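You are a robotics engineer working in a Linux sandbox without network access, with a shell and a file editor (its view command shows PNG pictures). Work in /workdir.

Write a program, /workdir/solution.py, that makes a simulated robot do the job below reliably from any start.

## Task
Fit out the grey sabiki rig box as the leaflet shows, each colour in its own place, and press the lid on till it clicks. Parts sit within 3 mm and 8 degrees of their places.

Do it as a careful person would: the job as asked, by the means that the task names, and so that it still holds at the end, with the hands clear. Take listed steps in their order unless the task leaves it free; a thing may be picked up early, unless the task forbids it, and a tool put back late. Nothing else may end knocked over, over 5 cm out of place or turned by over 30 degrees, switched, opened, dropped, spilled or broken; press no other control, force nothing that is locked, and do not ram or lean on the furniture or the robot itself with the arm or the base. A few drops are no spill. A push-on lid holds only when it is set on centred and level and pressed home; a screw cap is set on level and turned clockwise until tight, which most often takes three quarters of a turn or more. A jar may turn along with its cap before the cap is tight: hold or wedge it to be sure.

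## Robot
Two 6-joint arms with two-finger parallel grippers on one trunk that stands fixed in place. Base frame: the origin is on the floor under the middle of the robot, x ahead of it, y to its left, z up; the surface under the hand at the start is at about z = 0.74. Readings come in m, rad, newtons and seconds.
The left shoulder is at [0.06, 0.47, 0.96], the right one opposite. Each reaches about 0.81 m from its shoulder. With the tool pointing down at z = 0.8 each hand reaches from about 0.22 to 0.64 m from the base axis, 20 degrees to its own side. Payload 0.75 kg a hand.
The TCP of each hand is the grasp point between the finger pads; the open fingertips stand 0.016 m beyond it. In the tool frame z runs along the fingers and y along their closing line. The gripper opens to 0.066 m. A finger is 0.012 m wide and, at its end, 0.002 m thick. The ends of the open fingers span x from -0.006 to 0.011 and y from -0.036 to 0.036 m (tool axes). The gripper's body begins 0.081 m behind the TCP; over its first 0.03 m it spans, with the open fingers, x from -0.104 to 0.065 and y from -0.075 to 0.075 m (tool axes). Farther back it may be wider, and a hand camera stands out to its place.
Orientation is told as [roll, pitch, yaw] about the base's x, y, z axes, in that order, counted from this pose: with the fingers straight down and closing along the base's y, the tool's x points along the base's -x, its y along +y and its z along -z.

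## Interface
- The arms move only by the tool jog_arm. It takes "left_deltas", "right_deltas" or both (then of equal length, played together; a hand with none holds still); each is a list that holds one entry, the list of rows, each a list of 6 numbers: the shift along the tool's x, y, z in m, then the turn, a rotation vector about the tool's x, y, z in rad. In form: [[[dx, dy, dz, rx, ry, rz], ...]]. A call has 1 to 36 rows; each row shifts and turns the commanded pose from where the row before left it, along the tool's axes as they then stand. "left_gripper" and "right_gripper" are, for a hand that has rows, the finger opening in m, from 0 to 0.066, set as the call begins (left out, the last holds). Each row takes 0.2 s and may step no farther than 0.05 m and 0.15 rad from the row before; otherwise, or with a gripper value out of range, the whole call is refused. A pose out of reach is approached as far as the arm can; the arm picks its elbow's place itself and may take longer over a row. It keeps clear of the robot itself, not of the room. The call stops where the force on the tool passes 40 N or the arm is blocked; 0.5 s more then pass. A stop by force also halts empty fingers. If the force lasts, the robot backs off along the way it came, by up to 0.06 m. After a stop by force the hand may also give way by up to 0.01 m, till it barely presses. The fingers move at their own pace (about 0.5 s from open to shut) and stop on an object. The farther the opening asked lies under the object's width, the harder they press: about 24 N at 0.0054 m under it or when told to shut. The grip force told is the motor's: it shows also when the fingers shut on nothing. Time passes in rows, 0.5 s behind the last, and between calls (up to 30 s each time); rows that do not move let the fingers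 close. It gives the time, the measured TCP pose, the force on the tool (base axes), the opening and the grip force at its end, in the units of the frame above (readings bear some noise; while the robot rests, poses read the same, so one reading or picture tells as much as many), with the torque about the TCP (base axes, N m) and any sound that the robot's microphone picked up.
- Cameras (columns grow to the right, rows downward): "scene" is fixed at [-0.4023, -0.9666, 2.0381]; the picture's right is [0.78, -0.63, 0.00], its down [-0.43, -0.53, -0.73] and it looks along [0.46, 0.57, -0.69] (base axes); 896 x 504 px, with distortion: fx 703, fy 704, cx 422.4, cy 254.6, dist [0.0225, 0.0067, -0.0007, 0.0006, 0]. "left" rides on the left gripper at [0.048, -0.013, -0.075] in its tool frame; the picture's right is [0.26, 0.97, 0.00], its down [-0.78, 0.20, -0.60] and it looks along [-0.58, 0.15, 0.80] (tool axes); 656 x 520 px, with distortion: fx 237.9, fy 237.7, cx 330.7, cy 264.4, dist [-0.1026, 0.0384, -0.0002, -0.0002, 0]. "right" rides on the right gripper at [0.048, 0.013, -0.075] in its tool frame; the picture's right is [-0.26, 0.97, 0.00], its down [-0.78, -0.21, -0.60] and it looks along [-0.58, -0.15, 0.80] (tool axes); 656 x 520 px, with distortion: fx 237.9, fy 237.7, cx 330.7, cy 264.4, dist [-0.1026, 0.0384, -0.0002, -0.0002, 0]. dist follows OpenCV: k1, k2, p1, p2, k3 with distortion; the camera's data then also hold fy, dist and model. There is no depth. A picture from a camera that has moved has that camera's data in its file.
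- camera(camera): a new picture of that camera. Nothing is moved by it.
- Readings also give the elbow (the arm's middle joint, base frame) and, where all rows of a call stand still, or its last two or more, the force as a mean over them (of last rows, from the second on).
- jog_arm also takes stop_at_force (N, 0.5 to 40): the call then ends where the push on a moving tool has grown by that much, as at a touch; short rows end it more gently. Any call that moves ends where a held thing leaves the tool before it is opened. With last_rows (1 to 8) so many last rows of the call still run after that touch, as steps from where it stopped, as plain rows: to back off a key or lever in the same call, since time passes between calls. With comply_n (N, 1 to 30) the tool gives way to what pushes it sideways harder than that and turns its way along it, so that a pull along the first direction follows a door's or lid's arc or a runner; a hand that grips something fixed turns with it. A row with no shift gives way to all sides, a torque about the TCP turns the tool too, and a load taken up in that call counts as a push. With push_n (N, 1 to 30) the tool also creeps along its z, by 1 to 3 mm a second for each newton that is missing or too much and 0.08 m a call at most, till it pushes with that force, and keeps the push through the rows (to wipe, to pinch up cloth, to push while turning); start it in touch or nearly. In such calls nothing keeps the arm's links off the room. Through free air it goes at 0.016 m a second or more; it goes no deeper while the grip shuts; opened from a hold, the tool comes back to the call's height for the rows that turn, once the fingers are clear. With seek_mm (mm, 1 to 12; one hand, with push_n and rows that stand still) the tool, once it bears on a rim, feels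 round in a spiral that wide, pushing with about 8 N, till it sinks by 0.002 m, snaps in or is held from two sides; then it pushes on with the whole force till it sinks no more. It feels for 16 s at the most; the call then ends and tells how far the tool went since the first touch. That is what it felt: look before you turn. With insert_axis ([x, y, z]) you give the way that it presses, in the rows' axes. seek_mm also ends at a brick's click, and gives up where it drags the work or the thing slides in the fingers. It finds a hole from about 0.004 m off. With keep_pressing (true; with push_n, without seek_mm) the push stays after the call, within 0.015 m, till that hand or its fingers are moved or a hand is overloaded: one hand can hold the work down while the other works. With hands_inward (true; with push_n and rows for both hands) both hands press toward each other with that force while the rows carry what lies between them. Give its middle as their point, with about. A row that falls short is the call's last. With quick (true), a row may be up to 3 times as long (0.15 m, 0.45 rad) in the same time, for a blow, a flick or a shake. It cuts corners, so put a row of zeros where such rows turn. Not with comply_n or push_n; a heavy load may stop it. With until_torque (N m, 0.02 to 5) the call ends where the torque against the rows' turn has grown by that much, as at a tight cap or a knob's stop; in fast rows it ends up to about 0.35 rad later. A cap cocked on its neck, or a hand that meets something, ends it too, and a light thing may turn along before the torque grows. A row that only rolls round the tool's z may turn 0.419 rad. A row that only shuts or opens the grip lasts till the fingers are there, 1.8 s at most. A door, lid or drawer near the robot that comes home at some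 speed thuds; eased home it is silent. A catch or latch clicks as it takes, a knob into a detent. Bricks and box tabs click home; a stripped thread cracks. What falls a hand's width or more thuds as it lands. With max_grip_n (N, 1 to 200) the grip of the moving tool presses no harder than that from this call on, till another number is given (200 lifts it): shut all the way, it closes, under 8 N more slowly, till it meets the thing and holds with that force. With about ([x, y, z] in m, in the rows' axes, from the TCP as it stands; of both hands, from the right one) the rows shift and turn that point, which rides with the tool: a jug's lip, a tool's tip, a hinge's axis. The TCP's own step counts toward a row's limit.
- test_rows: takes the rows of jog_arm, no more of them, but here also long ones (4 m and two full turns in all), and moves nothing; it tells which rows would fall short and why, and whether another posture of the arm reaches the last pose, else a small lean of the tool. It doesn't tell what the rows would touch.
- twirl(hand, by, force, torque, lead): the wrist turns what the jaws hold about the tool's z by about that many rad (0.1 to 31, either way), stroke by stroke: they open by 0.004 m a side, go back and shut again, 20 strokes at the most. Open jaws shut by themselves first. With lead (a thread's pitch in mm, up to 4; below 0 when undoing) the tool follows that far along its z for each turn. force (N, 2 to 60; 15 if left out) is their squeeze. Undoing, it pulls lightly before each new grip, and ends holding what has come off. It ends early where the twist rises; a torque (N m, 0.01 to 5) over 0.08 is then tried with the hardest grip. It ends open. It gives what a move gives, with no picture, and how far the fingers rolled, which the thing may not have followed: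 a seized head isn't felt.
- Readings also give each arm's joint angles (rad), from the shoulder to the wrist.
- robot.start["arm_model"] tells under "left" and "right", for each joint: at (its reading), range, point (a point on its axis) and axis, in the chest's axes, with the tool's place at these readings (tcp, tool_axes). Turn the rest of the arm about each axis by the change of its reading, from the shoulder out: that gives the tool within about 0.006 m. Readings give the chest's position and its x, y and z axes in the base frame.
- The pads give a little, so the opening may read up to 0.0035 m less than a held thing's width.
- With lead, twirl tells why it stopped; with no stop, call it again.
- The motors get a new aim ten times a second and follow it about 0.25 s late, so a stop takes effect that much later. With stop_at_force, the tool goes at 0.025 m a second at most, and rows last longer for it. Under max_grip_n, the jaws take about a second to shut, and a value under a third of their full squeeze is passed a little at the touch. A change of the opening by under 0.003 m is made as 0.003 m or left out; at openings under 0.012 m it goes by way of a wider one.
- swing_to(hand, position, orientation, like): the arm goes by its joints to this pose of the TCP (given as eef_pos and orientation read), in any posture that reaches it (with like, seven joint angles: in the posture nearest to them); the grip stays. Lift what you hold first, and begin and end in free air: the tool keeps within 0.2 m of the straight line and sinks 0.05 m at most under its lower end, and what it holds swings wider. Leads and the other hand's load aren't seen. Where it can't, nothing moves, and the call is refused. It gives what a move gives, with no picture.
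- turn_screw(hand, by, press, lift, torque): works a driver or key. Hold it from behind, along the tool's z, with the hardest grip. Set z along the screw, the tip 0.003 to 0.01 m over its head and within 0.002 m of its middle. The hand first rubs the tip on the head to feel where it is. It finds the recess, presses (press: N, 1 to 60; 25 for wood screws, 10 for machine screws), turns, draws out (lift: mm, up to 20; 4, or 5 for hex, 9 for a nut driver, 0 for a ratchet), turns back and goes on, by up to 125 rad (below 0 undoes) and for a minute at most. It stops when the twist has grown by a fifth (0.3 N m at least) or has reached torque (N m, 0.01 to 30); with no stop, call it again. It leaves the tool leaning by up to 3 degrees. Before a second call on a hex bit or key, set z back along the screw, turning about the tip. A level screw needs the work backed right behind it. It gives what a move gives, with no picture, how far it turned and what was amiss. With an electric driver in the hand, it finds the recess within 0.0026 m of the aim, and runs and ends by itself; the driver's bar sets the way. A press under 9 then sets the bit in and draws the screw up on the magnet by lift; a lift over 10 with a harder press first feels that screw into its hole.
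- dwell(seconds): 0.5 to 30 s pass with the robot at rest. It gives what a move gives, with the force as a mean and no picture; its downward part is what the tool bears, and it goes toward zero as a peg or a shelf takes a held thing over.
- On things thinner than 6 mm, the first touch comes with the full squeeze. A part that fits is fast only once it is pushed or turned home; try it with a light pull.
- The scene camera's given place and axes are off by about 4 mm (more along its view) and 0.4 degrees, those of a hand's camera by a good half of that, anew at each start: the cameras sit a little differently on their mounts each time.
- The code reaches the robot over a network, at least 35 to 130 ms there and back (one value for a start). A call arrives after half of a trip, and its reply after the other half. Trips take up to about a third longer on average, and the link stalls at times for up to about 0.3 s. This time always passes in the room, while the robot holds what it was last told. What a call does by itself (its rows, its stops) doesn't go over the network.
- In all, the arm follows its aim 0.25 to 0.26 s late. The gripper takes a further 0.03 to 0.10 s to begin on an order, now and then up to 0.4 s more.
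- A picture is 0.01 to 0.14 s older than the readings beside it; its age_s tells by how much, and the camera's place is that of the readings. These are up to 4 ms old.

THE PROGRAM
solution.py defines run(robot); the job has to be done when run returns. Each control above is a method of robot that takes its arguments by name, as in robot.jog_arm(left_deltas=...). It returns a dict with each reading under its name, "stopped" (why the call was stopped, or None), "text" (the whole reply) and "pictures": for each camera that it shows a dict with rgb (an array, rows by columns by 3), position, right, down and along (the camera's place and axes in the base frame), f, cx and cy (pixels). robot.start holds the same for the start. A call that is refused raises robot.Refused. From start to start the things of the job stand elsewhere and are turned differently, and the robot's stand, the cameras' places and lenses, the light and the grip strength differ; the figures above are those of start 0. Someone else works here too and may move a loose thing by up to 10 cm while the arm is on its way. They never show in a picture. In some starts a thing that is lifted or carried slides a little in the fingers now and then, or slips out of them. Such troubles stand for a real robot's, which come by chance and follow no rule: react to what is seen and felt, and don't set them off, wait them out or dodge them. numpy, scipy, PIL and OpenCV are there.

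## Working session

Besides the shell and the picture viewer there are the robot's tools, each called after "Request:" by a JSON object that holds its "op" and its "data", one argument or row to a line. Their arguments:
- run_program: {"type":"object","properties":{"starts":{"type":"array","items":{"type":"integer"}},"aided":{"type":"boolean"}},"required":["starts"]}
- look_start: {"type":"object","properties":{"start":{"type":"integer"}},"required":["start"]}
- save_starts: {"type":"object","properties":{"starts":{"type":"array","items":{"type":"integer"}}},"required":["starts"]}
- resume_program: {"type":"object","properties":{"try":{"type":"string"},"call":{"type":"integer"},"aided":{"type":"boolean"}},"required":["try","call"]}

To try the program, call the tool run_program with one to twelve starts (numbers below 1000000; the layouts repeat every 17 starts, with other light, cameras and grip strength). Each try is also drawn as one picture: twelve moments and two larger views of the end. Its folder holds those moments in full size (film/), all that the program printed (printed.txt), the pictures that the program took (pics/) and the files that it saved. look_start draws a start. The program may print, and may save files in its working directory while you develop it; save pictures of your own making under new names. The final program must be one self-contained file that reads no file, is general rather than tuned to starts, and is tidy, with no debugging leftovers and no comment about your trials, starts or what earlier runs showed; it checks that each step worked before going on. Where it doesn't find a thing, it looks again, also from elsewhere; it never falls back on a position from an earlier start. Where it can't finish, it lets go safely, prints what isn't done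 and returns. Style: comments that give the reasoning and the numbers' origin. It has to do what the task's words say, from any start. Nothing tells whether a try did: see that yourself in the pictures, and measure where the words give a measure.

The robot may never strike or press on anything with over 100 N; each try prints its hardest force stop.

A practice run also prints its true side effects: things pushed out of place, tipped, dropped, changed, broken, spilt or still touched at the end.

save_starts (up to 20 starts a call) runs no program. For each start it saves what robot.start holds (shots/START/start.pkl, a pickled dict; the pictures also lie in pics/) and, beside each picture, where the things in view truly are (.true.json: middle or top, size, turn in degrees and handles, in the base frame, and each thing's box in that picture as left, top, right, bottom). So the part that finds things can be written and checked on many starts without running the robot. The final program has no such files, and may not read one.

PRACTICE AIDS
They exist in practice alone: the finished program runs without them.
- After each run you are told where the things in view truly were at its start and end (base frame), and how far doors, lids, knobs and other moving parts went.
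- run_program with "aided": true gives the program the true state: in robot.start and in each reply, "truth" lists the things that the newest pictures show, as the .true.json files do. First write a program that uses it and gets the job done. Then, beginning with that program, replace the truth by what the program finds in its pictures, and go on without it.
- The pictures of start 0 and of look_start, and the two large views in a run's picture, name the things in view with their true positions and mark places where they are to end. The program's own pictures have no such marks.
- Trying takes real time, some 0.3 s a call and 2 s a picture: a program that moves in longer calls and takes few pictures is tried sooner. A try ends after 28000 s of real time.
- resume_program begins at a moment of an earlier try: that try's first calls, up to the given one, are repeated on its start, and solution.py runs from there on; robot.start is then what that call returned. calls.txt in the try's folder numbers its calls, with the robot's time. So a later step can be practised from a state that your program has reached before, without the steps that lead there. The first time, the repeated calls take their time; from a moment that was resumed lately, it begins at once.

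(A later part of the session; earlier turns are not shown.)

```bash
cd /workdir && cat src/60_plan.py
```

```text
# ------------------------------------------------------------------ room for the hand

class Terrain:
    """The height of whatever stands on the table, on a grid of 1 mm in kit axes."""

    CORNER, SIZE = np.array([-320, -600]), (720, 1200)

    def __init__(self, bodies, base=None):
        self.heights = np.full(self.SIZE, TABLE_Z, np.float32) if base is None else base.heights.copy()
        self._grown = {}
        for body in bodies:
            for solid in body.shape.solids:
                self._add(solid, body.pose)

    def _add(self, solid, where):
        corners = carry(where, solid.corners)[:, :2] - self.CORNER
        low, high = np.array([np.floor(corners.min(0)), np.ceil(corners.max(0) + 1)]).clip(0, self.SIZE).astype(int)
        x, y = np.ogrid[low[0]:high[0], low[1]:high[1]]
        normals = solid.normals @ where[:3, :3].T
        offsets = solid.offsets + normals @ where[:3, 3] - normals[:, :2] @ self.CORNER
        top, bottom = np.full((x.size, y.size), np.inf), np.full((x.size, y.size), -np.inf)
        for (a, b, c), offset in zip(normals, offsets):
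            # Steep faces are pushed out by a third of a cell, so that thin plates leave no gaps.
            limit = (offset + 0.3 * np.hypot(a, b) - a * x - b * y) / (c if abs(c) > 1e-6 else 1e-6)
            top, bottom = (top, np.maximum(bottom, limit)) if c < -1e-6 else (np.minimum(top, limit), bottom)
        patch = self.heights[low[0]:high[0], low[1]:high[1]]
        patch[:] = np.where(top > bottom, np.maximum(patch, top), patch)

    def grown(self, margin):
        if margin not in self._grown:
            offsets = np.arange(-int(margin), int(margin) + 1)
            disc = (np.hypot(*np.meshgrid(offsets, offsets)) <= margin).astype(np.uint8)
            self._grown[margin] = cv2.dilate(self.heights, disc)
        return self._grown[margin]

    def under(self, points, margin):
        """The greatest height within the margin of each point."""
        cells = np.rint(points[..., :2] - self.CORNER).astype(np.int32)
        return self.grown(margin)[cells[..., 0].clip(0, self.SIZE[0] - 1), cells[..., 1].clip(0, self.SIZE[1] - 1)]

    def room(self, poses, points, margin):
        """For each pose, how far the points that it carries stay above the terrain."""
        poses = poses.astype(np.float32)
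        placed = points.astype(np.float32) @ np.swapaxes(poses[:, :3, :3], 1, 2) + poses[:, None, :3, 3]
        return (placed[..., 2] - self.under(placed, margin)).min(1)

    def free_spots(self):
        """The four roomiest spots on the bare board, each with its distance from anything else."""
        bare = cv2.distanceTransform((np.abs(self.heights) < 0.5).astype(np.uint8), cv2.DIST_L2, 5)
        for _ in range(4):
            cell = np.unravel_index(bare.argmax(), bare.shape)
            yield np.r_[cell + self.CORNER, 0], bare[cell]
            cv2.circle(bare, (int(cell[1]), int(cell[0])), 80, 0, -1)


def finger_points(opening, width):
    """Points on both fingers when open, and on their tips when shut on this width."""
    points = []
    for back in (0, 2.5, 5, 8, 12, 17, 23, 30, 38, 47, 57, 68):
        xs = np.linspace(-1.2 - 0.36 * back, 8.8 + 0.2 * back + 6 * (back > 55), 4 + int(back > 10) + int(back > 25))
        points += [(x, opening / 2 + 1.1 + 0.43 * back, 15.7 - back) for x in xs]
        points += [(x, width / 2 + 0.1 * back + 0.5, 15.7 - back) for x in xs[[0, -1]]]
    return np.vstack([points, np.multiply(points, [1, -1, 1])])


def body_points():
    """Points on the gripper's body, within the robot's data and as the scene camera shows it.

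    The fingers' rail is wide but shallow; the camera stands out in front and a narrow housing behind.
    """
    points = [(x, y, z) for x, z in ((-32, -111), (-32, -81), (-16, -81), (0, -81), (16, -81), (32, -81), (32, -111))
              for y in np.linspace(-75, 75, 11)]
    points += [(x, y, z) for x, z in ((42, -74), (58, -66), (68, -76), (68, -95)) for y in np.linspace(-28, 28, 5)]
    points += [(x, y, z) for x, z in ((-62, -110), (-76, -104), (-90, -98), (-104, -92), (-110, -104), (-116, -118))
               for y in np.linspace(-24, 24, 4)]
    points += [(60 * np.cos(a), 60 * np.sin(a), z) for a in np.arange(12) * np.pi / 6 for z in (-150, -200, -240)]
    return np.array(points)


BODY_POINTS = body_points()
DECK_X, DECK_Z = 185, 855       # base frame: by test_rows, the robot keeps its hands out of the space before and under these

# From roomy to tight: the gap at each side of the part, the gap around the fingers, and a cost.
FITS = ((7, 5, 0), (5, 3.5, 0.1), (3.5, 2.5, 0.3), (2.5, 1.5, 0.7), (2, 0.9, 1.5))
SNUG = (0.5, 0, 1.6)    # enough to let go: the neighbours that the fingers then nudge all have a millimetre of play
TRAVEL_Z = 72       # above all that stands on the board; the lid's handle is the highest at 62


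def opening_for(width, gap):
    return min(width + 2 * gap, WIDE_OPEN)


def posture_cost(arm, tools):
    q = arm.calibration.joints(tools)
    low, high = arm.links.limits
    spare = np.minimum(q - low, high - q).min(1)
    # Near a straight elbow or wrist, small moves of the hand need large ones of the joints.
    cost = 4 * (0.9 - q[:, 2]).clip(0) ** 2 + 4 * (0.6 - q[:, 4]).clip(0) ** 2 + 0.02 * np.abs(q[:, 5])
    cost += 100 * (0.15 - spare).clip(0) ** 2 + 40 * (0.65 - q[:, 2]).clip(0) ** 2
    in_base = arm.links.forward(q)
    x, z = (in_base[:, axis, :3] @ BODY_POINTS.T + in_base[:, axis, 3:] for axis in (0, 2))
    on_deck = ((x < DECK_X) & (z < DECK_Z)).any(1)
    return np.where((spare > 0.02) & (q[:, 2] > 0.45) & (q[:, 4] > 0.3) & ~on_deck, cost, np.inf)


def rate(arm, terrain, tools, width, spare=0):
    """The cost of having the hand at each of these poses around a part, and the opening to use there."""
    cost = posture_cost(arm, tools) + 0.5 * (np.arccos(-tools[:, 2, 2].clip(-1, 1)) / (45 * DEG)) ** 2
    cost += 1.5 * (tools[:, 2, :3] @ arm.mount[:3, 2] + 0.75).clip(0) ** 2      # a camera that looks down sees best
    opening = np.zeros(len(tools))
    rows = np.flatnonzero(np.isfinite(cost))
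    # The body should keep 9 mm off everything; it may come nearer only where nothing else will do.
    wide, narrow = (terrain.room(tools[rows], BODY_POINTS, margin) for margin in (9, 4))
    cost[rows] += np.where(wide > 3, (1 - wide / 20).clip(0) ** 2, np.where(narrow > 0, 6, np.inf))
    cost[rows[np.isinf(posture_cost(arm, pose(40 * Z) @ tools[rows]))]] = np.inf        # the way down from above
    rows = np.flatnonzero(np.isfinite(cost))
    for gap, margin, price in FITS + (SNUG,) * bool(spare):
        lifted = raised(np.eye(4), spare) @ tools[rows]
        fits = terrain.room(lifted, finger_points(opening_for(width, gap), width), margin) > 0.8
        cost[rows[fits]] += price
        opening[rows[fits]] = opening_for(width, gap)
        rows = rows[~fits]
    cost[rows] = np.inf
    return cost, opening


def rate_grips(arm, terrain, part, poses, spare=0):
    """The cost of each of the part's grips (columns) at each of its poses (rows)."""
    cost = np.full((len(poses), len(part.grips)), np.inf)
    ups = poses[:, 2, :3]
    # The hand comes straight down, so the fingers have to close about level, and it leans 60 degrees at most.
    fair = (ups @ part.grips[:, :3, 2].T < -0.49) & (np.abs(ups @ part.grips[:, :3, 1].T) < 0.3) & clear_grips(part)
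    for width in np.unique(part.widths):
        rows, columns = np.nonzero(fair & (part.widths == width))
        if len(rows):
            tools = poses[rows] @ part.grips[columns]
            # Twins give the same tool poses many times over; a hash of the rounded pose lets each be rated once.
            rounded = np.rint(tools[:, :3].reshape(-1, 12) * np.tile([200, 200, 200, 5], 3) + 0.123)
            _, firsts, copies = np.unique(rounded @ np.sqrt(np.arange(2, 14) + 0.37), return_index=True, return_inverse=True)
            cost[rows, columns] = rate(arm, terrain, tools[firsts], width, spare)[0][copies] + part.grip_costs[columns] / 2
    return cost


@functools.cache
def clear_grips(part):
    """Which grips keep the gripper's body 4 mm off the part itself."""
    points = BODY_POINTS @ np.swapaxes(part.grips[:, :3, :3], 1, 2) + part.grips[:, None, :3, 3]
    low, high = part.shape.corners.min(0) - 4, part.shape.corners.max(0) + 4
    near = ((points > low) & (points < high)).all(-1)
    inside = np.zeros_like(near)
    for solid in part.shape.solids:
        inside[near] |= (points[near] @ solid.normals.T - solid.offsets < 4).all(-1)
    return ~inside.any(1)


class Route:
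    """The cheapest way of a part to its place: with one grip, or set down and taken anew up to twice."""

    REGRIP = 2.0

    def __init__(self, part, arms, terrain):
        self.part, self.arms, self.terrain = part, arms, terrain
        self.berths = [part.berth.at(where) for where in part.place @ part.twins]
        # A part from a holder keeps the bearing that it has there, which is the leaflet's.
        self.to_go = np.where(np.arange(len(self.berths)) > 0, 0.4 * bool(part.homes), 0.0)
        self.finals = len(self.berths)
        self.placing = self._rate(self.berths, part.spare)
        self.widened = False        # whether stops on the way have been taken into account
        self.short = 0              # mm by which the fingers may fall short of the picked grip

    def _rate(self, berths, spare):
        poses = np.array([berth.pose for berth in berths])
        return np.array([rate_grips(arm, self.terrain, self.part, poses, spare) for arm in self.arms])

    def _add_stops(self):
        part, stops = self.part, []
        for berth in part.relays:
            if self.terrain.under(berth.pose[:3, 3], 0) < berth.pose[2, 3] - 8:     # no other part sits there
                stops += [berth.at(where) for where in berth.pose @ part.twins]
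        if not part.relays or part.host is not None:
            for spot_at, room in self.terrain.free_spots():
                stops += [Berth(pose(spot_at) @ spin @ rest) for rest in part.rests for spin in spins(Z, 24)
                          if np.linalg.norm((rest[:3, :3] @ part.half)[:2]) + 5 < room]
        self.widened = True
        if not stops:
            return
        costs = self._rate(stops, self.short)
        self.berths[self.finals:] = stops
        self.placing = np.concatenate([self.placing[:, :self.finals], costs], 1)
        self.to_go = np.r_[self.to_go[:self.finals], np.full(len(stops), np.inf)]
        for _ in range(2):
            self.to_go[self.finals:] = self.REGRIP + (costs + self._onward()[:, None]).min((0, 2))

    def _onward(self):
        """For each arm and grip, the cost of all that follows the pick."""
        return (self.placing + self.to_go[:, None]).min(1)

    def pick(self, working, favoured=None):
        """The arm and the number of the grip to take the part with from where it is now, or None."""
        bias = np.zeros((len(self.arms), len(self.part.grips)))
        bias += [[0.15 * (arm is not working)] for arm in self.arms]
        for arm, tool in self.part.grudges:
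            alike = np.einsum("nij,ij->n", (self.part.pose @ self.part.grips)[:, :3, :3], tool[:3, :3]) > 2.8    # 26 degrees
            bias[self.arms.index(arm)] += 0.4 * alike
        if favoured is not None:
            bias[self.arms.index(favoured[0]), favoured[1]] -= 0.5
        for self.short in self.part.shortfalls:
            cost = self._rate([Berth(self.part.pose)], self.short)[:, 0] + bias
            if (cost + self._onward()).min() > self.REGRIP + 0.5:
                self._add_stops()
            total = cost + self._onward()
            if np.isfinite(total.min()):
                arm, grip = np.unravel_index(total.argmin(), total.shape)
                return self.arms[arm], grip
        return None

    def rule_out(self, berth):
        """Give up a berth, with its twins, for the present grip."""
        if not self.widened:
            self._add_stops()
        self.to_go[[np.allclose(other.pose[:3, 3], berth.pose[:3, 3]) for other in self.berths]] = np.inf

    def berth_for(self, arm):
        """The berth to bring the part to as it sits in the hand, and whether that is its place; or None."""
        tools = np.array([berth.pose for berth in self.berths]) @ inverse(arm.load.pose)
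        total = self.to_go.copy()
        for rows, spare in ((slice(self.finals), self.part.spare), (slice(self.finals, None), self.short)):
            total[rows] += rate(arm, self.terrain, tools[rows], arm.load.width, spare)[0]
        total[(tools[:, 2, 2] > -0.45) | (np.abs(tools[:, 2, 1]) > 0.3)] = np.inf
        if np.isfinite(total.min()):
            return self.berths[total.argmin()], total.argmin() < self.finals
        if not self.widened:
            self._add_stops()
            return self.berth_for(arm)
        return None
```

```bash
cd /workdir && ls dev; cat dev/e13.py; cat dev/e11.py; cat dev/hooks.py
```

```text
D.json
armdata.py
build.py
cam.py
conf.py
dr.sh
e1.py
e10.py
e11.py
e12.py
e13.py
e2.py
e3.py
e4.py
e5.py
e6.py
e7.py
e8.py
e9.py
ed.py
fake.py
far.py
fitD.py
fitF.py
gi.py
hooks.py
kin.py
ld.sh
lg.sh
lib.py
model0.py
ortho.py
ov.py
pairs.py
reg.py
show.py
sum.py
tconf.py
tconf.sh
tf2.sh
tfind.py
tmc.py
tplan.py
util.py
def experiment(robot):
    b = Bench(robot); b.get_ready(); b.survey()
    rng = np.random.default_rng(int(robot.start['pictures']['scene']['rgb'].sum()) + 1)
    def truth(s):
        t = _ST['truth'][{16: 'thickest', 14: 'thick', 12: 'thin', 10: 'thinnest'}[int(s.name[:2])] + ' pencil sinker']
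        return (1000 * np.array(t['centre']) - _ST['origin']).round(), t['yaw'], t['tilt']
    def lay(s, where):
        s.host, s.berth, s.relays = None, Berth(where), []
        for _ in range(4):
            route, arm = take(b, s)
            berth, final = route.berth_for(arm)
            if final:
                b.travel(arm, berth.pose @ inverse(arm.load.pose)); arm.set_fingers(arm.gap + 10); arm.load = None
                b.check(arm, arm.shift(raised(arm.tool, 30))); s.pose = None; b.look(arm)
                return True
            put(b, arm, route)
    for s, slot in zip(b.parts[1:5], (0, 30, 60, 90)):
        r = s.half[0]
        try:
            if not lay(s, pose((rng.uniform(11, 24), slot, 29), rotation(rng.choice([-1, 1]) * np.pi / 2 * Y))): continue
            for k, deep in ((1.6, 2), (1.8, 4), (1.45, 1), (1.7, 7)):
                at, yaw, tilt = truth(s)
                log('CASE', s.name, at, yaw, tilt)
                if at[2] > 18 or abs(at[1] - slot) > 5: break
                tips = np.array([at[0] + rng.uniform(-4, 4), slot, FLOOR_Z + 1.6 * r])
                tools = products(np.array([turn(lean * DEG * Y) for lean in range(-30, 31, 5)]), spins(Z, 2)) @ pose(axes=TOOL_DOWN)
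                tools[:, :3, 3] = tips - tools[:, :3, :3] @ TIPS.mean(0)
                arm = b.working
                tool = tools[rate(arm, b.terrain(), pose(20 * Z) @ tools, 0)[0].argmin()]
                b.travel(arm, raised(tool, 14), k * r); b.look(arm)
                arm.land(raised(tool, 9), then=line(raised(tool, 9), raised(tool, -deep), 2))
                side, high = arm.miss(tool, TIPS); F = arm.force.round(1); g0 = arm.gap
                arm.set_fingers(0, max_grip_n=200); g1 = arm.gap
                st = arm.shift(raised(tool, 20), pace=2.5); b.look(arm); g2 = arm.gap
                log('RESULT', s.name, 'k', k, 'deep', deep, 'lean %.0f' % (np.arccos(-tool[2, 2]) / DEG), 'high %.1f side %.1f' % (high, side), F, 'gaps %.1f %.1f %.1f' % (g0, g1, g2), st, *truth(s))
                if g2 > 2:
                    arm.shift(raised(tool, 12)); arm.set_fingers(2 * r + 6); arm.shift(raised(tool, 30)); b.look(arm)
        except Setback as e:
            log('SETBACK', e)
            for arm in b.arms: arm.load = None
    b.park()
def experiment(robot):
    b = Bench(robot); b.get_ready(); b.survey()
    rng = np.random.default_rng(int(robot.start['pictures']['scene']['rgb'].sum()) + 1)
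    rack = b.parts[0]
    if not fit(b, rack): return
    b.picture_box(); _REC['box'] = [v.rec['n'] for v, _ in b.box_views]
    def truth(s):
        t = _ST['truth'][{16: 'thickest', 14: 'thick', 12: 'thin', 10: 'thinnest'}[int(s.name[:2])] + ' pencil sinker']
        return (1000 * np.array(t['centre']) - _ST['origin']).round(), t['yaw'], t['tilt']
    ex = Bench.examine
    def examine(bb, p, *a, **k):
        r = ex(bb, p, *a, **k)
        if 'mm' in p.name: log('   TRUE', *truth(p))
        return r
    Bench.examine = examine
    for s in b.parts[1:5]:
        try:
            route, arm = take(b, s)
            x, y = (rng.uniform(-26, -14), rng.uniform(10, 70)) if rng.random() < 0.4 else (rng.uniform(-35, 0), rng.uniform(-30, 10))
            way, moving, z = unit([0.45, -1, 0]), rng.random() < 0.6, rng.uniform(10, 18)
            if s is b.parts[1] and _ST['start'] % 2: x, y, way, moving, z = -8, 0, X, True, 0
            where = route.berth_for(arm)[0].pose
            tool = pose(np.r_[x, y, 34 + 21.5 + z] - where[:3, 3]) @ where @ inverse(arm.load.pose)
            b.travel(arm, pose(-way * 14 * moving) @ tool)
            if moving: arm.follow(line(arm.tool, pose(way * 20) @ tool, 12), opening=arm.gap + 12)
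            else: arm.set_fingers(arm.gap + 12)
            s.pose, arm.load = tool @ arm.load.pose, None
            s.lose(); s.ambiguous = True
            b.check(arm, arm.shift(raised(arm.tool, 30)))
            log('CASE', s.name, 'moving' * moving, s.last[:3, 3].round())
        except Setback as e:
            log('SETBACK', e); arm.load = None
        if not bench_find_once(b, s): break
        ok = fit(b, s)
        log('RESULT', s.name, ok, *truth(s))
        if not ok: break
    empty_hands(b); b.park()
def bench_find_once(b, s):
    if s.pose is not None or b.find(s): return True
    log('RESULT', s.name, 'not found'); return False


# ================================================================== development only
import sys, pickle as _pk, time as _tm, traceback as _tb
np.set_printoptions(suppress=True, linewidth=220, precision=2)
_LOG = open('log.txt', 'w'); _REC = {'looks': [], 'sends': []}; _ST = {'n': 0, 't': 0, 'truth': {}, 'bench': None}
def log(*a):
    print('%4d %6.1f' % (_ST['n'], _ST['t']), *a, file=_LOG, flush=True)
def _dump():
    _pk.dump(_REC, open('rec.pkl', 'wb'))
def _fmt(d): return '(%s | %s)' % (' '.join('%.1f' % x for x in d[:3]), ' '.join('%.1f' % x for x in d[3:] / DEG))
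class _Proxy:
    def __init__(s, r):
        s._r = r; s.start = r.start; s.Refused = r.Refused; s._see(r.start)
    def _see(s, rep):
        _ST['t'] = rep.get('t', _ST['t'])
        tr = rep.get('truth') or []
        for t in (tr['things'] if isinstance(tr, dict) else tr):
            _ST['truth'][t['name']] = t
    def __getattr__(s, k):
        def f(**kw):
            rep = getattr(s._r, k)(**kw); _ST['n'] += 1; s._see(rep)
            if rep.get('stopped'): log('STOPPED', rep['stopped'])
            for line in rep.get('text', '').split('\n'):
                if any(w in line for w in ('sound', 'click', 'thud', 'heard', 'crack')): log('SOUND', line)
            return rep
        return f
def _wrap(cls, name, after):
    old = getattr(cls, name) if cls else globals()[name]
    def new(*a, **k):
        r = old(*a, **k); after(r, *a, **k); return r
    if cls: setattr(cls, name, new)
    else: globals()[name] = new
_send = Arm.send
def _send2(s, aims, opening=None, **o):
    q0, a0, t0 = s.q.copy(), s.aim.copy(), _ST['t']
    r = _send(s, aims, opening, **o)
    _REC['sends'].append(dict(n=_ST['n'], side=s.side, q0=q0, a0=a0, aims=np.array(aims), q=s.q.copy(), sag=s.sag.copy(), t0=t0, t=_ST['t'], o=o, opening=opening, load=s.load and s.load.part.name,
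                              reply={k: v for k, v in s.reply.items() if k not in ('pictures', 'truth')}))
    return r
Arm.send = _send2
def _after_follow(r, s, tools, learn=False, **k):
    log('    ' + ('land ' if learn else 'move '), s.side[0], 'at', s.tool[:3, 3].round(1), 'off', _fmt(difference(s.tool, tools[-1])), 'lag', (1e3 * (s.q - s.links.joints(s.aim))).round().astype(int), 'sag', (1e3 * s.sag).round().astype(int), 'F', s.reply[s.side + '_force'], 'gap %.1f' % s.gap)
    _ST['goal'] = tools[-1]
_wrap(Arm, 'follow', _after_follow)
_wrap(Arm, 'set_fingers', lambda r, s, o, **k: log('    fingers', s.side[0], '%.1f -> %.1f' % (o, s.gap), 'N', s.reply[s.side + '_finger_force'], k))
_wrap(Bench, 'travel', lambda r, b, s, goal, *a, **k: log('  travel', s.side[0], goal[:3, 3].round(), 'z', goal[:3, 2], 'q', s.q))
_fc = fit_camera; _FC = []
def fit_camera(*a, **k):
    m = _fc(*a, **k); _FC.append(m.score); return m
_look = Bench.look
def _look2(b, arm):
    T0 = arm.tool; _FC.clear(); v = _look(b, arm); v.score = max(_FC); _ST['bench'] = b
    log('   look', arm.side[0], 'score %.2f' % v.score, '*' * (len(_FC) - 1), 'news', _fmt(difference(arm.tool, T0)), 'off', _fmt(difference(arm.tool, _ST['goal'])))
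    v.rec = dict(n=_ST['n'], side=arm.side, pose=v.pose, tool=arm.tool, gap=arm.gap, load=arm.load and arm.load.part.name, which=arm.load and int(arm.load.part.name == 'short divider' and arm.load.part.berth.pose[1, 3] < 0), in_hand=arm.load and arm.load.pose, score=v.score,
                 parts=[(p.name, p.pose) for p in b.parts], easel=[f.pose for f in b.fixtures[1:]], mount=arm.mount, q=arm.q.copy())
    _REC['looks'].append(v.rec)
    return v
Bench.look = _look2
_fb = fit_body; _FB = []
def fit_body(*a, **k):
    m = _fb(*a, **k); _FB.append('%.2f/%d' % (m.score, m.count)); return m
_see = Bench.see
def _see2(b, v, p, *c, **k):
    P = p.pose; _FB.clear(); r = _see(b, v, p, *c, **k)
    log('   see', p.name, r, *_FB, 'moved', _fmt(difference(p.pose, P)), 'at', p.pose[:3, 3].round(1), p.footing)
    if hasattr(v, 'rec'): v.rec['parts'] = [(p.name, p.pose) for p in b.parts]
    return r
Bench.see = _see2
_sl = Bench.see_load
def _sl2(b, arm, v, m):
    L = arm.load; P = L.seat; _FB.clear(); r = _sl(b, arm, v, m)
    log('   load', m, *_FB, 'SLIPPED' if L.seat is not P else '', 'from grip', _fmt(difference(L.pose, L.gripped)), 'at', (arm.tool @ L.pose)[:3, 3].round(1)); v.rec['in_hand'] = L.pose
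    return r
Bench.see_load = _sl2
_fs = fit_in_stereo
def fit_in_stereo(*a, **k):
    m = _fs(*a, **k); _FB.append('S%.2f' % m.score); return m
_cf = confirm
def confirm(b, p, v):
    P = p.pose; _FB.clear(); _cf(b, p, v)
    log('   confirm', p.name, *_FB[:30], 'moved', p.pose is not None and _fmt(difference(p.pose, P)), p.footing)
    v.rec['parts'] = [(p.name, p.pose) for p in b.parts]
_rv = review
def review(b, c, vs):
    _FB.clear(); _rv(b, c, vs); log('   review' if len(c) > 1 else '   recheck ' + c[0].name, *_FB[:80])
_wrap(Bench, 'fit_mount', lambda r, b, arm: log('mount', arm.side, arm.mount[:3, 3]))
_wrap(Bench, 'sort_winders', lambda r, b, v, w: log('winders', ''.join(p.name[0] for p in sorted([p for p in b.parts if 'winder' in p.name], key=lambda p: p.pose[1, 3])) == 'ybrpgot', [(p.name[:3], int(p.pose[1, 3])) for p in b.parts if 'winder' in p.name]))
_wrap(Route, 'pick', lambda r, s, *a: log(' pick', s.part.name, r and (r[0].side, int(r[1]), float(s.part.widths[r[1]]), s.short)))
_wrap(Route, 'berth_for', lambda r, s, *a: log(' berth', r and (r[0].pose[:3, 3].round(1), r[1])))
_wrap(Setting, 'passes', lambda r, s, o, *a, **k: log('   passes', _fmt(o), r, 'part off', _fmt(difference(s.arm.tool @ s.load.pose, s.target))))
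def _pp(T): return 'None' if T is None else '%s z%s x%s' % (T[:3, 3].round(1), T[:3, 2].round(2), T[:3, 0].round(2))
_wrap(Bench, 'examine', lambda r, b, p, h, s=(), views=None: log('   examine', p.name, '%.2f/%.2f' % (r.edges, r.score), _pp(r.pose), r.footing, 'hunch', _pp(h.pose)))
_wrap(None, 'search', lambda r, v, p, o, t, b, h=None, known=None: r is not b and log('   search' + ' again' * bool(h), p.name, '%.2f' % r.score, _pp(r.pose), r.footing))
_ta = tell_apart
def tell_apart(v, p, o, w, f):
    _FB.clear(); r = _ta(v, p, o, w, f)
    if len(_FB) > 1 and sys._getframe(1).f_code.co_name != 'search': log('   apart', p.name, *_FB, 'label %.2f' % label_vote(v, p, r.pose), 'turned %.0f' % p.error(r.pose, w)[1])
    return r
_wrap(Arm, 'bear_down', lambda r, s, f: log('    bear', f, s.tool[:3, 3].round(1), 'z', s.tool[:3, 2], 'F', s.force, 'M', s.reply.get(s.side + '_moment'), 'lag', (1e3 * (s.q - s.links.joints(s.aim))).round().astype(int)))
_wrap(Setting, 'go_in', lambda r, s, a: log('  GO_IN', s.part.name, r, 'height', 0, 'final' if s.final else 'relay'))
_wrap(Setting, 'line_up', lambda r, s, m: log('  lined up', 'part off', _fmt(difference(s.arm.tool @ s.load.pose, s.target))))
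_wrap(None, 'dislodge', lambda r, b, p: log('  DISLODGED', p.name))
def _after_fit(r, b, p, *a):
    if _ST.get(id(p)) == id(p.pose): return
    _ST[id(p)] = id(p.pose)
    log('== FIT', p.name, r, None if p.pose is None or p.host is not None and p.host.pose is None else _fmt(difference(p.pose, p.twin_nearest(p.place, p.pose)))); _dump()
_wrap(None, 'fit', _after_fit)
_print = print
def print(*a, **k):
    _print(*a, **k)
    if 'file' not in k: log('PRINT', *a)
def true_find(b, part, view=None):
    T = _ST['truth']
    if part.name == 'lid': part.pose = pose((-25, -255, 23)); return
    if part.name not in T: raise Setback('no truth')
    ref = _ST['origin']; t = T[part.name]
    R = rotation(Z * (t['yaw'] + 90) * DEG)
    if t['tilt'] > 45: R = rotation(Z * t['yaw'] * DEG) @ rotation(X * np.pi / 2)
    part.pose = pose(1000 * np.array(t['centre']) - ref, R)
_run = run
def run(robot):
    robot = _Proxy(robot)
    key = tuple(robot.start['left_eef_pos']); st = _STARTS.get(key); _ST['start'] = st
    if st is not None: _ST['origin'] = np.array([480 + 50 * (st == 15), 10 - 50 * (st == 0) + 50 * (st in (1, 8, 10, 15)), 758.])
    if 'long divider' in _ST['truth']: _ST['origin'] = 1000 * np.array(_ST['truth']['long divider']['centre']) - (80, -250, 16)
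    try:
        globals().get('experiment', _run)(robot)
    except Exception:
        log(_tb.format_exc()); _print(_tb.format_exc()[-600:])
    finally:
        log('END'); _dump()
```

```bash
cd /workdir && cat src/50_arm.py
```

```text
# ------------------------------------------------------------------ the arms

JOINTS = [0, 1, 3, 4, 5, 6]         # the third of the seven readings belongs to no joint


class Setback(Exception):
    """Something did not go as planned."""


def about(axis, angles):
    """Rotation matrices about a coordinate axis (0, 1, 2) for an array of angles."""
    i, j = (axis + 1) % 3, (axis + 2) % 3
    result = np.zeros(np.shape(angles) + (3, 3))
    result[..., axis, axis] = 1
    result[..., i, i] = result[..., j, j] = np.cos(angles)
    result[..., j, i], result[..., i, j] = np.sin(angles), -np.sin(angles)
    return result


class Linkage:
    """The arm as its readings take it to be: waist, shoulder, elbow and a three-axis wrist."""

    def __init__(self, start, side):
        model = start["arm_model"][side]
        shoulder, elbow, wrist, tcp = 1000 * np.array([model["point"][i] for i in (1, 3, 5)] + [model["tcp"]])
        self.shoulder = shoulder + 1000 * np.array(start["chest position"])
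        self.upper, self.fore, self.hand = np.linalg.norm([elbow - shoulder, wrist - elbow, tcp - wrist], axis=1)
        self.sense = np.sign(model["axis"][0][2])       # the left arm's rolling joints count the other way
        outward = about(2, self.sense * model["at"][0])[:, 0]
        self.crank = np.arctan2((elbow - shoulder) @ outward, (elbow - shoulder)[2]) - model["at"][1]
        self.limits = np.array(model["range"])[JOINTS].T

    def forward(self, q):
        q = np.moveaxis(q, -1, 0)
        waist = about(2, self.sense * q[0])
        forearm = waist @ about(1, q[1] + q[2])
        axes = forearm @ about(2, self.sense * q[3]) @ about(1, q[4]) @ about(2, self.sense * q[5])
        result = np.tile(np.eye(4), q.shape[1:] + (1, 1))
        result[..., :3, :3] = axes
        result[..., :3, 3] = (self.shoulder + self.upper * (waist @ about(1, q[1] + self.crank))[..., 2]
                              + self.fore * forearm[..., 2] + self.hand * axes[..., 2])
        return result

    def reach(self, q):
        """How far out from the shoulder the wrist is."""
        return self.upper * np.sin(q[1] + self.crank) + self.fore * np.sin(q[1] + q[2])

    def stand_in(self, q):
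        """The turns of the joints, the shoulder's being 1, that move a thing in the fingers the least."""
        slopes = np.array([difference(self.forward(q + 1e-5 * e), self.forward(q)) for e in np.eye(6)]).T
        slopes[3:] *= 50        # mm from the pads to a part's far end
        return np.insert(np.linalg.lstsq(np.delete(slopes, 1, 1), -slopes[:, 1], rcond=None)[0], 1, 1)

    def joints(self, tools):
        """Joint angles with the elbow up; for a pose out of reach, those with the elbow nearly straight."""
        x, y, z = np.moveaxis(tools[..., :3, 3] - self.hand * tools[..., :3, 2] - self.shoulder, -1, 0)
        bend = np.arccos(((x * x + y * y + z * z - self.upper ** 2 - self.fore ** 2)
                          / (2 * self.upper * self.fore)).clip(-1, 0.985))
        waist = np.arctan2(y, x)
        lift = np.arctan2(np.hypot(x, y), z) - np.arctan2(self.fore * np.sin(bend), self.upper + self.fore * np.cos(bend))
        m = np.swapaxes(about(2, waist) @ about(1, lift + bend), -1, -2) @ tools[..., :3, :3]
        return np.stack([self.sense * waist, lift - self.crank, bend + self.crank,
                         self.sense * np.arctan2(m[..., 1, 2], m[..., 0, 2]), np.arccos(m[..., 2, 2].clip(-1, 1)),
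                         self.sense * np.arctan2(m[..., 2, 1], -m[..., 2, 0])], -1)


class Calibration:
    """Where the hand truly is in kit axes for given joint readings, learnt from the pictures.

    A Kalman filter holds 18 errors: of the arm's footing, of each joint's zero and of the hand on the wrist.
    """

    ENCODER = 0.45e-3       # rad; the joints read in steps of 1.5 mrad
    DRIFT = 0.25e-3         # rad per picture, for what the 18 errors do not explain

    def __init__(self, links, kit_in_base, q):
        self.links = links
        self.footing = inverse(kit_in_base) @ pose(links.shoulder)
        self.errors, self.cov = np.zeros(18), np.zeros((18, 18))
        # The hand is degrees off in its bearing but only millimetres in its place, so at a usual
        # posture the errors cancel, except for the 12 mm to which the scene camera finds the kit.
        cancel = np.eye(18)
        cancel[:3, 3:] = -self._linear(q)[0][:3, 3:]
        root = cancel * np.r_[[12.0] * 3, [0.015] * 3, [0.04] * 6, [3.0] * 3, [0.01] * 3]
        self.cov = self.doubt = root @ root.T
        self.learnt = False

    def _ends(self, errors):
        return nudged(self.footing, errors[:6]) @ pose(-self.links.shoulder), nudged(np.eye(4), errors[12:])

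    def tool(self, q, errors=None):
        errors = self.errors if errors is None else errors
        foot, tip = self._ends(errors)
        return foot @ self.links.forward(q + errors[6:12]) @ tip

    def joints(self, tools):
        foot, tip = self._ends(self.errors)
        return self.links.joints(inverse(foot) @ tools @ inverse(tip)) - self.errors[6:12]

    def _linear(self, q):
        """The tool's derivatives by the errors, and the covariance of its pose."""
        now = self.tool(q)
        slopes = np.array([difference(self.tool(q, self.errors + 1e-5 * e), now) for e in np.eye(18)]).T / 1e-5
        by_joints = slopes[:, 6:12]
        return slopes, slopes @ self.cov @ slopes.T + self.ENCODER ** 2 * by_joints @ by_joints.T + spread(0.15, 0.03)

    def spread(self, q):
        return self._linear(q)[1]

    def learn(self, q, match):
        """Take over a match that was made with spread(q) as its prior."""
        slopes, prior = self._linear(q)
        gain = self.cov @ slopes.T @ np.linalg.inv(prior)
        aim = nudged(self.tool(q), slopes @ gain @ difference(match.pose, self.tool(q)))
        self.errors = self.errors + gain @ difference(match.pose, self.tool(q))
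        self.errors = self.errors + gain @ difference(aim, self.tool(q))        # what the linear step left over
        self.cov = self.cov - gain @ (prior - match.cov) @ gain.T
        self.cov[6:12, 6:12] += self.DRIFT ** 2 * np.eye(6)
        self.learnt = True

    def loosen(self, share):
        self.cov = self.cov + share ** 2 * self.doubt


def finger_shape(side):
    """A finger in tool axes with its tip on y = 0, from its outline in the hand's camera.

    Only its outer part is plain enough to be matched; the rest just hides what lies behind it.
    """
    def ring(z, x0, x1, y0, y1):
        return [(x0, side * y0, z), (x1, side * y0, z), (x1, side * y1, z), (x0, side * y1, z)]

    waist = ring(-18, -13.3, 15.6, 3.2, 15.6)
    return Shape([Solid([ring(15.7, -1.2, 8.8, 0, 1.1), waist], (0, 0, 0)),
                  Solid([waist, ring(-52, -26, 23, 6.5, 31)], (0, 0, 0), drawn=False),
                  Solid([ring(-38, -20, 19, 5.5, 26), ring(-50, -26, 28, 6, 33), ring(-85, -26, 28, 6, 33)],
                        (0, 0, 0), drawn=False)])


FINGERS = {side: finger_shape(side) for side in (-1, 1)}
TIPS = np.array([(3.8, -8, 15.7), (3.8, 8, 15.7)])      # tool axes: two points between the fingertips
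WIDE_OPEN = 66.0
TOOL_DOWN = np.diag([-1.0, 1.0, -1.0])


def eased(count):
    """Shares of a way that start and end gently."""
    share = np.arange(1, count + 1) / count
    return (share + share ** 2 * (3 - 2 * share)) / 2


def line(start, end, pace):
    """Poses on the straight way between two, about 'pace' mm apart."""
    way = difference(end, start)
    count = int(max(np.linalg.norm(way[:3]) / pace, np.linalg.norm(way[3:]) / 0.08)) + 1
    return [nudged(start, share * way) for share in np.arange(1, count + 1) / count]


class Load:
    """A part in the fingers, with its width between the pads and what the opening reads on it."""

    def __init__(self, part, where, width, gap):
        self.part, self.width, self.gap = part, width, gap
        self.gripped = where    # tool axes: where it was gripped,
        self.seat = where       # where it was last seen to slide to,
        self.pose = where       # and where the newest picture shows it


class Arm:
    """One arm, moved in kit axes in spite of its soft, sticky joints.

    A joint rests anywhere within its play of its command plus a sag, and trails by that play when it moves.
    So commands lead by the play. The figures are from step tests; the sag is learnt further at each landing.
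    """

    PLAY = 1e-3 * np.array([2.2, 0, 6.5, 3.5, 3.5, 3])
    SAG = 1e-3 * np.array([0, 4.5, 10, 0, -1.5, -1.5])
    BY_REACH = 1e-3 * np.array([0, 0.035, 0, 0, 0, 0])      # per mm: the shoulder bears more, the farther out
    STIFFNESS = np.array([400, 400, 300, 70, 70, 70])       # N m per rad
    ROLLING = np.array([True, False, False, True, False, True])
    DROP = 10           # mm of descent, after which every joint that takes part has used up its play

    def __init__(self, robot, side):
        self.robot, self.side = robot, side
        self.links, self.calibration = Linkage(robot.start, side), None
        # Parked, the hand hangs over its own end of the board, out of the other's way.
        self.parked = self.links.joints(pose((300, 330 if side == "left" else -330, 1000), TOOL_DOWN))
        self.sag, self.lesson = self.SAG.copy(), None
        self.way = np.zeros(6)      # which way each joint was last driven
        self.clicked = False        # whether a click was heard since this was last reset
        self.read(robot.start)
        self.aim, self.aim_known = self.links.forward(self.q), False        # the commanded pose, in the base frame
        told = pose(1000 * np.array(robot.start[side + "_eef_pos"]),
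                    Rotation.from_euler("xyz", robot.start[side + "_orientation"]).as_matrix() @ TOOL_DOWN)
        self.mount = inverse(told) @ View(robot.start["pictures"][side]).told
        self.load = None

    def read(self, reply):
        self.reply = reply
        self.q = np.array(reply[self.side + "_joint angles"])[JOINTS]
        self.gap = 1000 * reply[self.side + "_finger_gap"]
        self.force = np.array(reply.get(self.side + "_mean force", reply[self.side + "_force"]))
        sounds = [line for line in reply.get("text", "").splitlines() if line.startswith("heard")]
        self.clicked |= any("snap" in sound or "click" in sound for sound in sounds)

    @property
    def tool(self):
        return self.calibration.tool(self.q)

    def fingers(self, tool):
        return [Body(shape, tool @ pose(side * self.gap / 2 * Y)) for side, shape in FINGERS.items()]

    def carried(self, tool):
        """The fingers and what they hold."""
        return self.fingers(tool) + ([Body(self.load.part.shape, tool @ self.load.pose)] if self.load else [])

    def load_points(self):
        return carry(self.load.pose, self.load.part.shape.points[::4]) if self.load else np.zeros((0, 3))

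    def swing(self, q):
        """Go to a posture by an absolute command, after which the commanded pose is known for sure."""
        aim = self.links.forward(q)
        angles = Rotation.from_matrix(aim[:3, :3] @ TOOL_DOWN).as_euler("xyz")
        self.read(self.robot.swing_to(hand=self.side, position=(aim[:3, 3] / 1000).tolist(),
                                      orientation=angles.tolist(), like=np.insert(q, 2, 0).tolist()))
        self.aim, self.aim_known, self.lesson, self.way = aim, True, None, np.zeros(6)

    def lose_aim(self):
        """After a stop or a push the robot goes on from about where the tool is."""
        self.aim, self.aim_known, self.lesson, self.way = self.links.forward(self.q), False, None, np.zeros(6)

    def send(self, aims, opening=None, **options):
        """Command these poses one after the other. Returns why the arm stopped short, or None."""
        rows = []
        for aim in aims:
            way = difference(aim, self.aim)
            for left in range(int(max(np.linalg.norm(way[:3]) / 49, np.linalg.norm(way[3:]) / 0.147)) + 1, 0, -1):
                shift, twist = difference(aim, self.aim).reshape(2, 3) @ self.aim[:3, :3] / left
                rows.append(np.r_[shift / 1000, twist].round(4))        # the robot takes four decimals
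                self.aim = self.aim @ pose(1000 * rows[-1][:3], rotation(rows[-1][3:]))
        if opening is not None:
            options[self.side + "_gripper"] = float(np.clip(opening, 0, WIDE_OPEN)) / 1000
        for first in range(0, len(rows), 36):
            self.read(self.robot.jog_arm(**{self.side + "_deltas": [np.array(rows[first:first + 36]).tolist()]}, **options))
            stopped = self.reply["stopped"] or "out of reach" in self.reply["text"] and "the pose is out of reach"
            if stopped:
                self.lose_aim()
                return stopped
        return None

    def _band(self, q):
        """The joints' sag and play in a posture."""
        more = self.BY_REACH * self.links.reach(q)
        return self.sag + more, self.PLAY + more

    def _learn_sag(self):
        """Learn from the last landing. This waits till the next move, as a picture may tell the joints more finely."""
        if self.lesson is not None:
            sag, play = self._band(self.q)
            lag = self.q - self.links.joints(self.aim) - sag
            news = np.where(self.lesson != 0, lag + self.lesson * play, lag - lag.clip(-play, play))
            if np.abs(news).max() < 0.025:      # more than that comes from touching something
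                self.sag = (self.sag + 0.4 * news).clip(self.SAG - 0.02, self.SAG + 0.02)
            self.lesson = None

    def follow(self, tools, learn=False, sinking=False, **options):
        """Go through these tool poses, one a row. Returns why the arm stopped short, or None.

        Turning the shoulder back jerks the hand up by some 5 mm. So in sinking, the other joints stand in for it.
        """
        self._learn_sag()
        now = turned_at = self.q
        # A rolling joint is best commanded to the middle of its play, where the scatter does not move it.
        command = np.where(self.ROLLING, now - self.sag, self.links.joints(self.aim))
        aims, way = [], np.where(self.ROLLING, 0, self.way)
        for goal in self.calibration.joints(np.array(tools)):
            if sinking and way[1] >= 0 and goal[1] < now[1]:
                goal = goal + (now[1] - goal[1]) * self.links.stand_in(now)
            sag, play = self._band(goal)
            onward = (goal - now) * way > 0
            moving = onward | (np.abs(goal - now) > 0.3 * play)     # turning round for less would only add error
            turned_at = np.where(moving & ~onward, now, turned_at)
            way, now = np.where(moving, np.sign(goal - now), way), np.where(moving, goal, now)
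            command = np.where(moving, goal - sag + play * way, command)
            aims.append(self.links.forward(command))
        self.way = way
        stopped = self.send(aims + aims[-1:], **options)
        if learn and not stopped:
            self.lesson = way * (np.abs(now - turned_at) > 2e-3)
        return stopped

    def shift(self, goal, pace=6.0, **options):
        return self.follow(line(self.tool, goal, pace), **options)

    def land(self, goal, via=(), then=(), **options):
        """Come straight down on a pose, which is the one way to reach it within about half a millimetre."""
        above = raised(goal, self.DROP)
        path = list(via) + line(via[-1] if len(via) else self.tool, above, 12) + [above] + line(above, goal, 4)
        return self.follow(path + ([goal] + list(then) if len(then) else []), learn=not len(then), **options)

    def miss(self, goal, points):
        """How far the points (tool axes) lie from where the goal has them: sideways at most, and their mean height."""
        off = carry(self.tool, points) - carry(goal, points)
        return np.linalg.norm(off[:, :2], axis=1).max(), off[:, 2].mean()

    def set_fingers(self, opening, **options):
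        self._learn_sag()
        self.send([self.aim] * 2, opening, **options)

    def bear_down(self, force):
        """Bring the force on the tool toward this many N, straight up.

        A command that just lies deeper would also push sideways, since the arm is stiffest along its length.
        So each joint is led by the torque that is still missing there.
        """
        tip = self.links.forward(self.q) @ pose(TIPS.mean(0))
        levers = [(self.links.forward(self.q + 1e-4 * e) @ pose(TIPS.mean(0)) - tip)[:3, 3] / 0.1 for e in np.eye(6)]
        lead = np.array(levers) @ (self.force - force * Z) / self.STIFFNESS
        command = self.links.joints(self.aim)
        return self.send([self.links.forward(command + share * lead) for share in (0.5, 1, 1, 1)])
```

```bash
cd /workdir && grep -h "RESULT" runs/034_*/log.txt | cut -c1-140; echo; grep -l "Not done" runs/03[01]_*/printed.txt; for f in $(grep -l "Not done" runs/03[01]_*/printed.txt); do echo $f; cut -c1-100 $f; done; echo; grep -h "CASE" runs/037_*/log.txt | awk '{print $4,$7,$8,$9,$10,$11,$12}' | sort -u | head -30
```

```text
  73  166.0 RESULT 16 mm sinker True [-32.  26.  34.] -78.0 0
 132  321.7 RESULT 14 mm sinker True [-32.  49.  34.] -16.0 0
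 167  400.5 RESULT 12 mm sinker True [-32.  71.  34.] -144.0 0
 390  954.6 RESULT 10 mm sinker False [13. 28. 11.] -106.0 101
  80  181.9 RESULT 16 mm sinker True [-32.  26.  34.] -94.0 0
 132  297.2 RESULT 14 mm sinker True [-31.  49.  34.] -35.0 0
 311  733.4 RESULT 12 mm sinker True [-32.  71.  34.] 76.0 0
 382  898.0 RESULT 10 mm sinker not found
  77  185.5 RESULT 16 mm sinker True [-32.  27.  34.] 11.0 0
 151  376.6 RESULT 14 mm sinker True [-32.  48.  34.] 11.0 0
 229  566.7 RESULT 12 mm sinker True [-30.  69.  34.] 179.0 0
 399  964.7 RESULT 10 mm sinker True [-31.  92.  34.] -136.0 0
  93  200.1 RESULT 16 mm sinker True [-24.  25.  35.] 179.0 5
 330  853.1 RESULT 14 mm sinker False [-164.  114.    7.] -5.0 90
  92  214.4 RESULT 16 mm sinker True [-30.  27.  34.] -83.0 0
 174  423.7 RESULT 14 mm sinker True [-32.  48.  34.] 40.0 0
 227  547.1 RESULT 12 mm sinker True [-32.  71.  34.] -108.0 0
 338  821.3 RESULT 10 mm sinker True [-32.  93.  34.] -84.0 0
  97  232.7 RESULT 16 mm sinker True [-31.  25.  34.] -121.0 0
 151  370.6 RESULT 14 mm sinker True [-33.  48.  34.] -40.0 0
 217  537.3 RESULT 12 mm sinker True [-33.  71.  34.] -131.0 0
 257  625.5 RESULT 10 mm sinker True [-32.  93.  34.] -66.0 0
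  89  209.8 RESULT 16 mm sinker True [-33.  27.  34.] -124.0 0
 133  315.5 RESULT 14 mm sinker True [-33.  49.  34.] 152.0 0
 193  452.5 RESULT 12 mm sinker True [-32.  71.  34.] -24.0 0
 262  624.8 RESULT 10 mm sinker True [-32.  92.  34.] 38.0 0
  92  217.4 RESULT 16 mm sinker True [-33.  28.  34.] -102.0 0
 128  309.3 RESULT 14 mm sinker True [-32.  49.  34.] -91.0 0
 215  537.6 RESULT 12 mm sinker True [-32.  70.  34.] -163.0 0
 253  640.0 RESULT 10 mm sinker True [-32.  92.  34.] -89.0 0

runs/030_start219/printed.txt
runs/031_start224/printed.txt
runs/030_start219/printed.txt
16 mm sinker: it slipped out of the fingers
16 mm sinker: it is nowhere to be seen
16 mm sinker: it is nowhere to be seen
16 mm sinker: it is nowhere to be seen
16 mm sinker: it is nowhere to be seen
16 mm sinker: it is nowhere to be seen
Not done: 16 mm sinker, long divider, short divider, short divider, snap carton, pink bead tube, gre
runs/031_start224/printed.txt
16 mm sinker: it slipped out of the fingers
16 mm sinker: it is nowhere to be seen
16 mm sinker: it is nowhere to be seen
16 mm sinker: it is nowhere to be seen
12 mm sinker: it slipped out of the fingers
16 mm sinker: it is nowhere to be seen
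16 mm sinker: it is nowhere to be seen
16 mm sinker: it is nowhere to be seen
Not done: 16 mm sinker, long divider, short divider, short divider, snap carton, pink bead tube, gre

10 [16. 88. 9.] 90.0 90 
10 [16. 90. 11.] -133.0 101 
10 [16. 90. 11.] -134.0 101 
10 [16. 90. 9.] 90.0 90 
10 [16. 91. 9.] 90.0 90 
10 [17. 88. 9.] 86.0 90 
10 [17. 89. 9.] 87.0 90 
10 [17. 89. 9.] 90.0 90 
10 [17. 91. 9.] 90.0 90 
12 [13. 60. 12.] -109.0 101 
12 [13. 60. 12.] -111.0 101 
12 [17. 58. 10.] -92.0 90 
12 [17. 62. 10.] -89.0 90 
12 [18. 58. 10.] 90.0 90 
12 [18. 60. 10.] -90.0 90 
12 [18. 62. 10.] -90.0 90 
12 [19. 58. 10.] 89.0 90 
12 [21. 60. 10.] -86.0 90 
12 [21. 61. 10.] -90.0 90 
12 [22. 61. 10.] -91.0 90 
12 [22. 62. 10.] -92.0 90 
14 [11. 29. 11.] 90.0 90 
14 [11. 30. 11.] 91.0 90 
14 [11. 31. 11.] 88.0 90 
14 [11. 31. 12.] 84.0 87 
14 [12. 30. 11.] 90.0 90 
14 [14. 30. 11.] 90.0 90 
16 [11. 1. 12.] 90.0 90 
16 [12. 1. 12.] 90.0 90 
16 [13. 0. 12.] 90.0 90 
```

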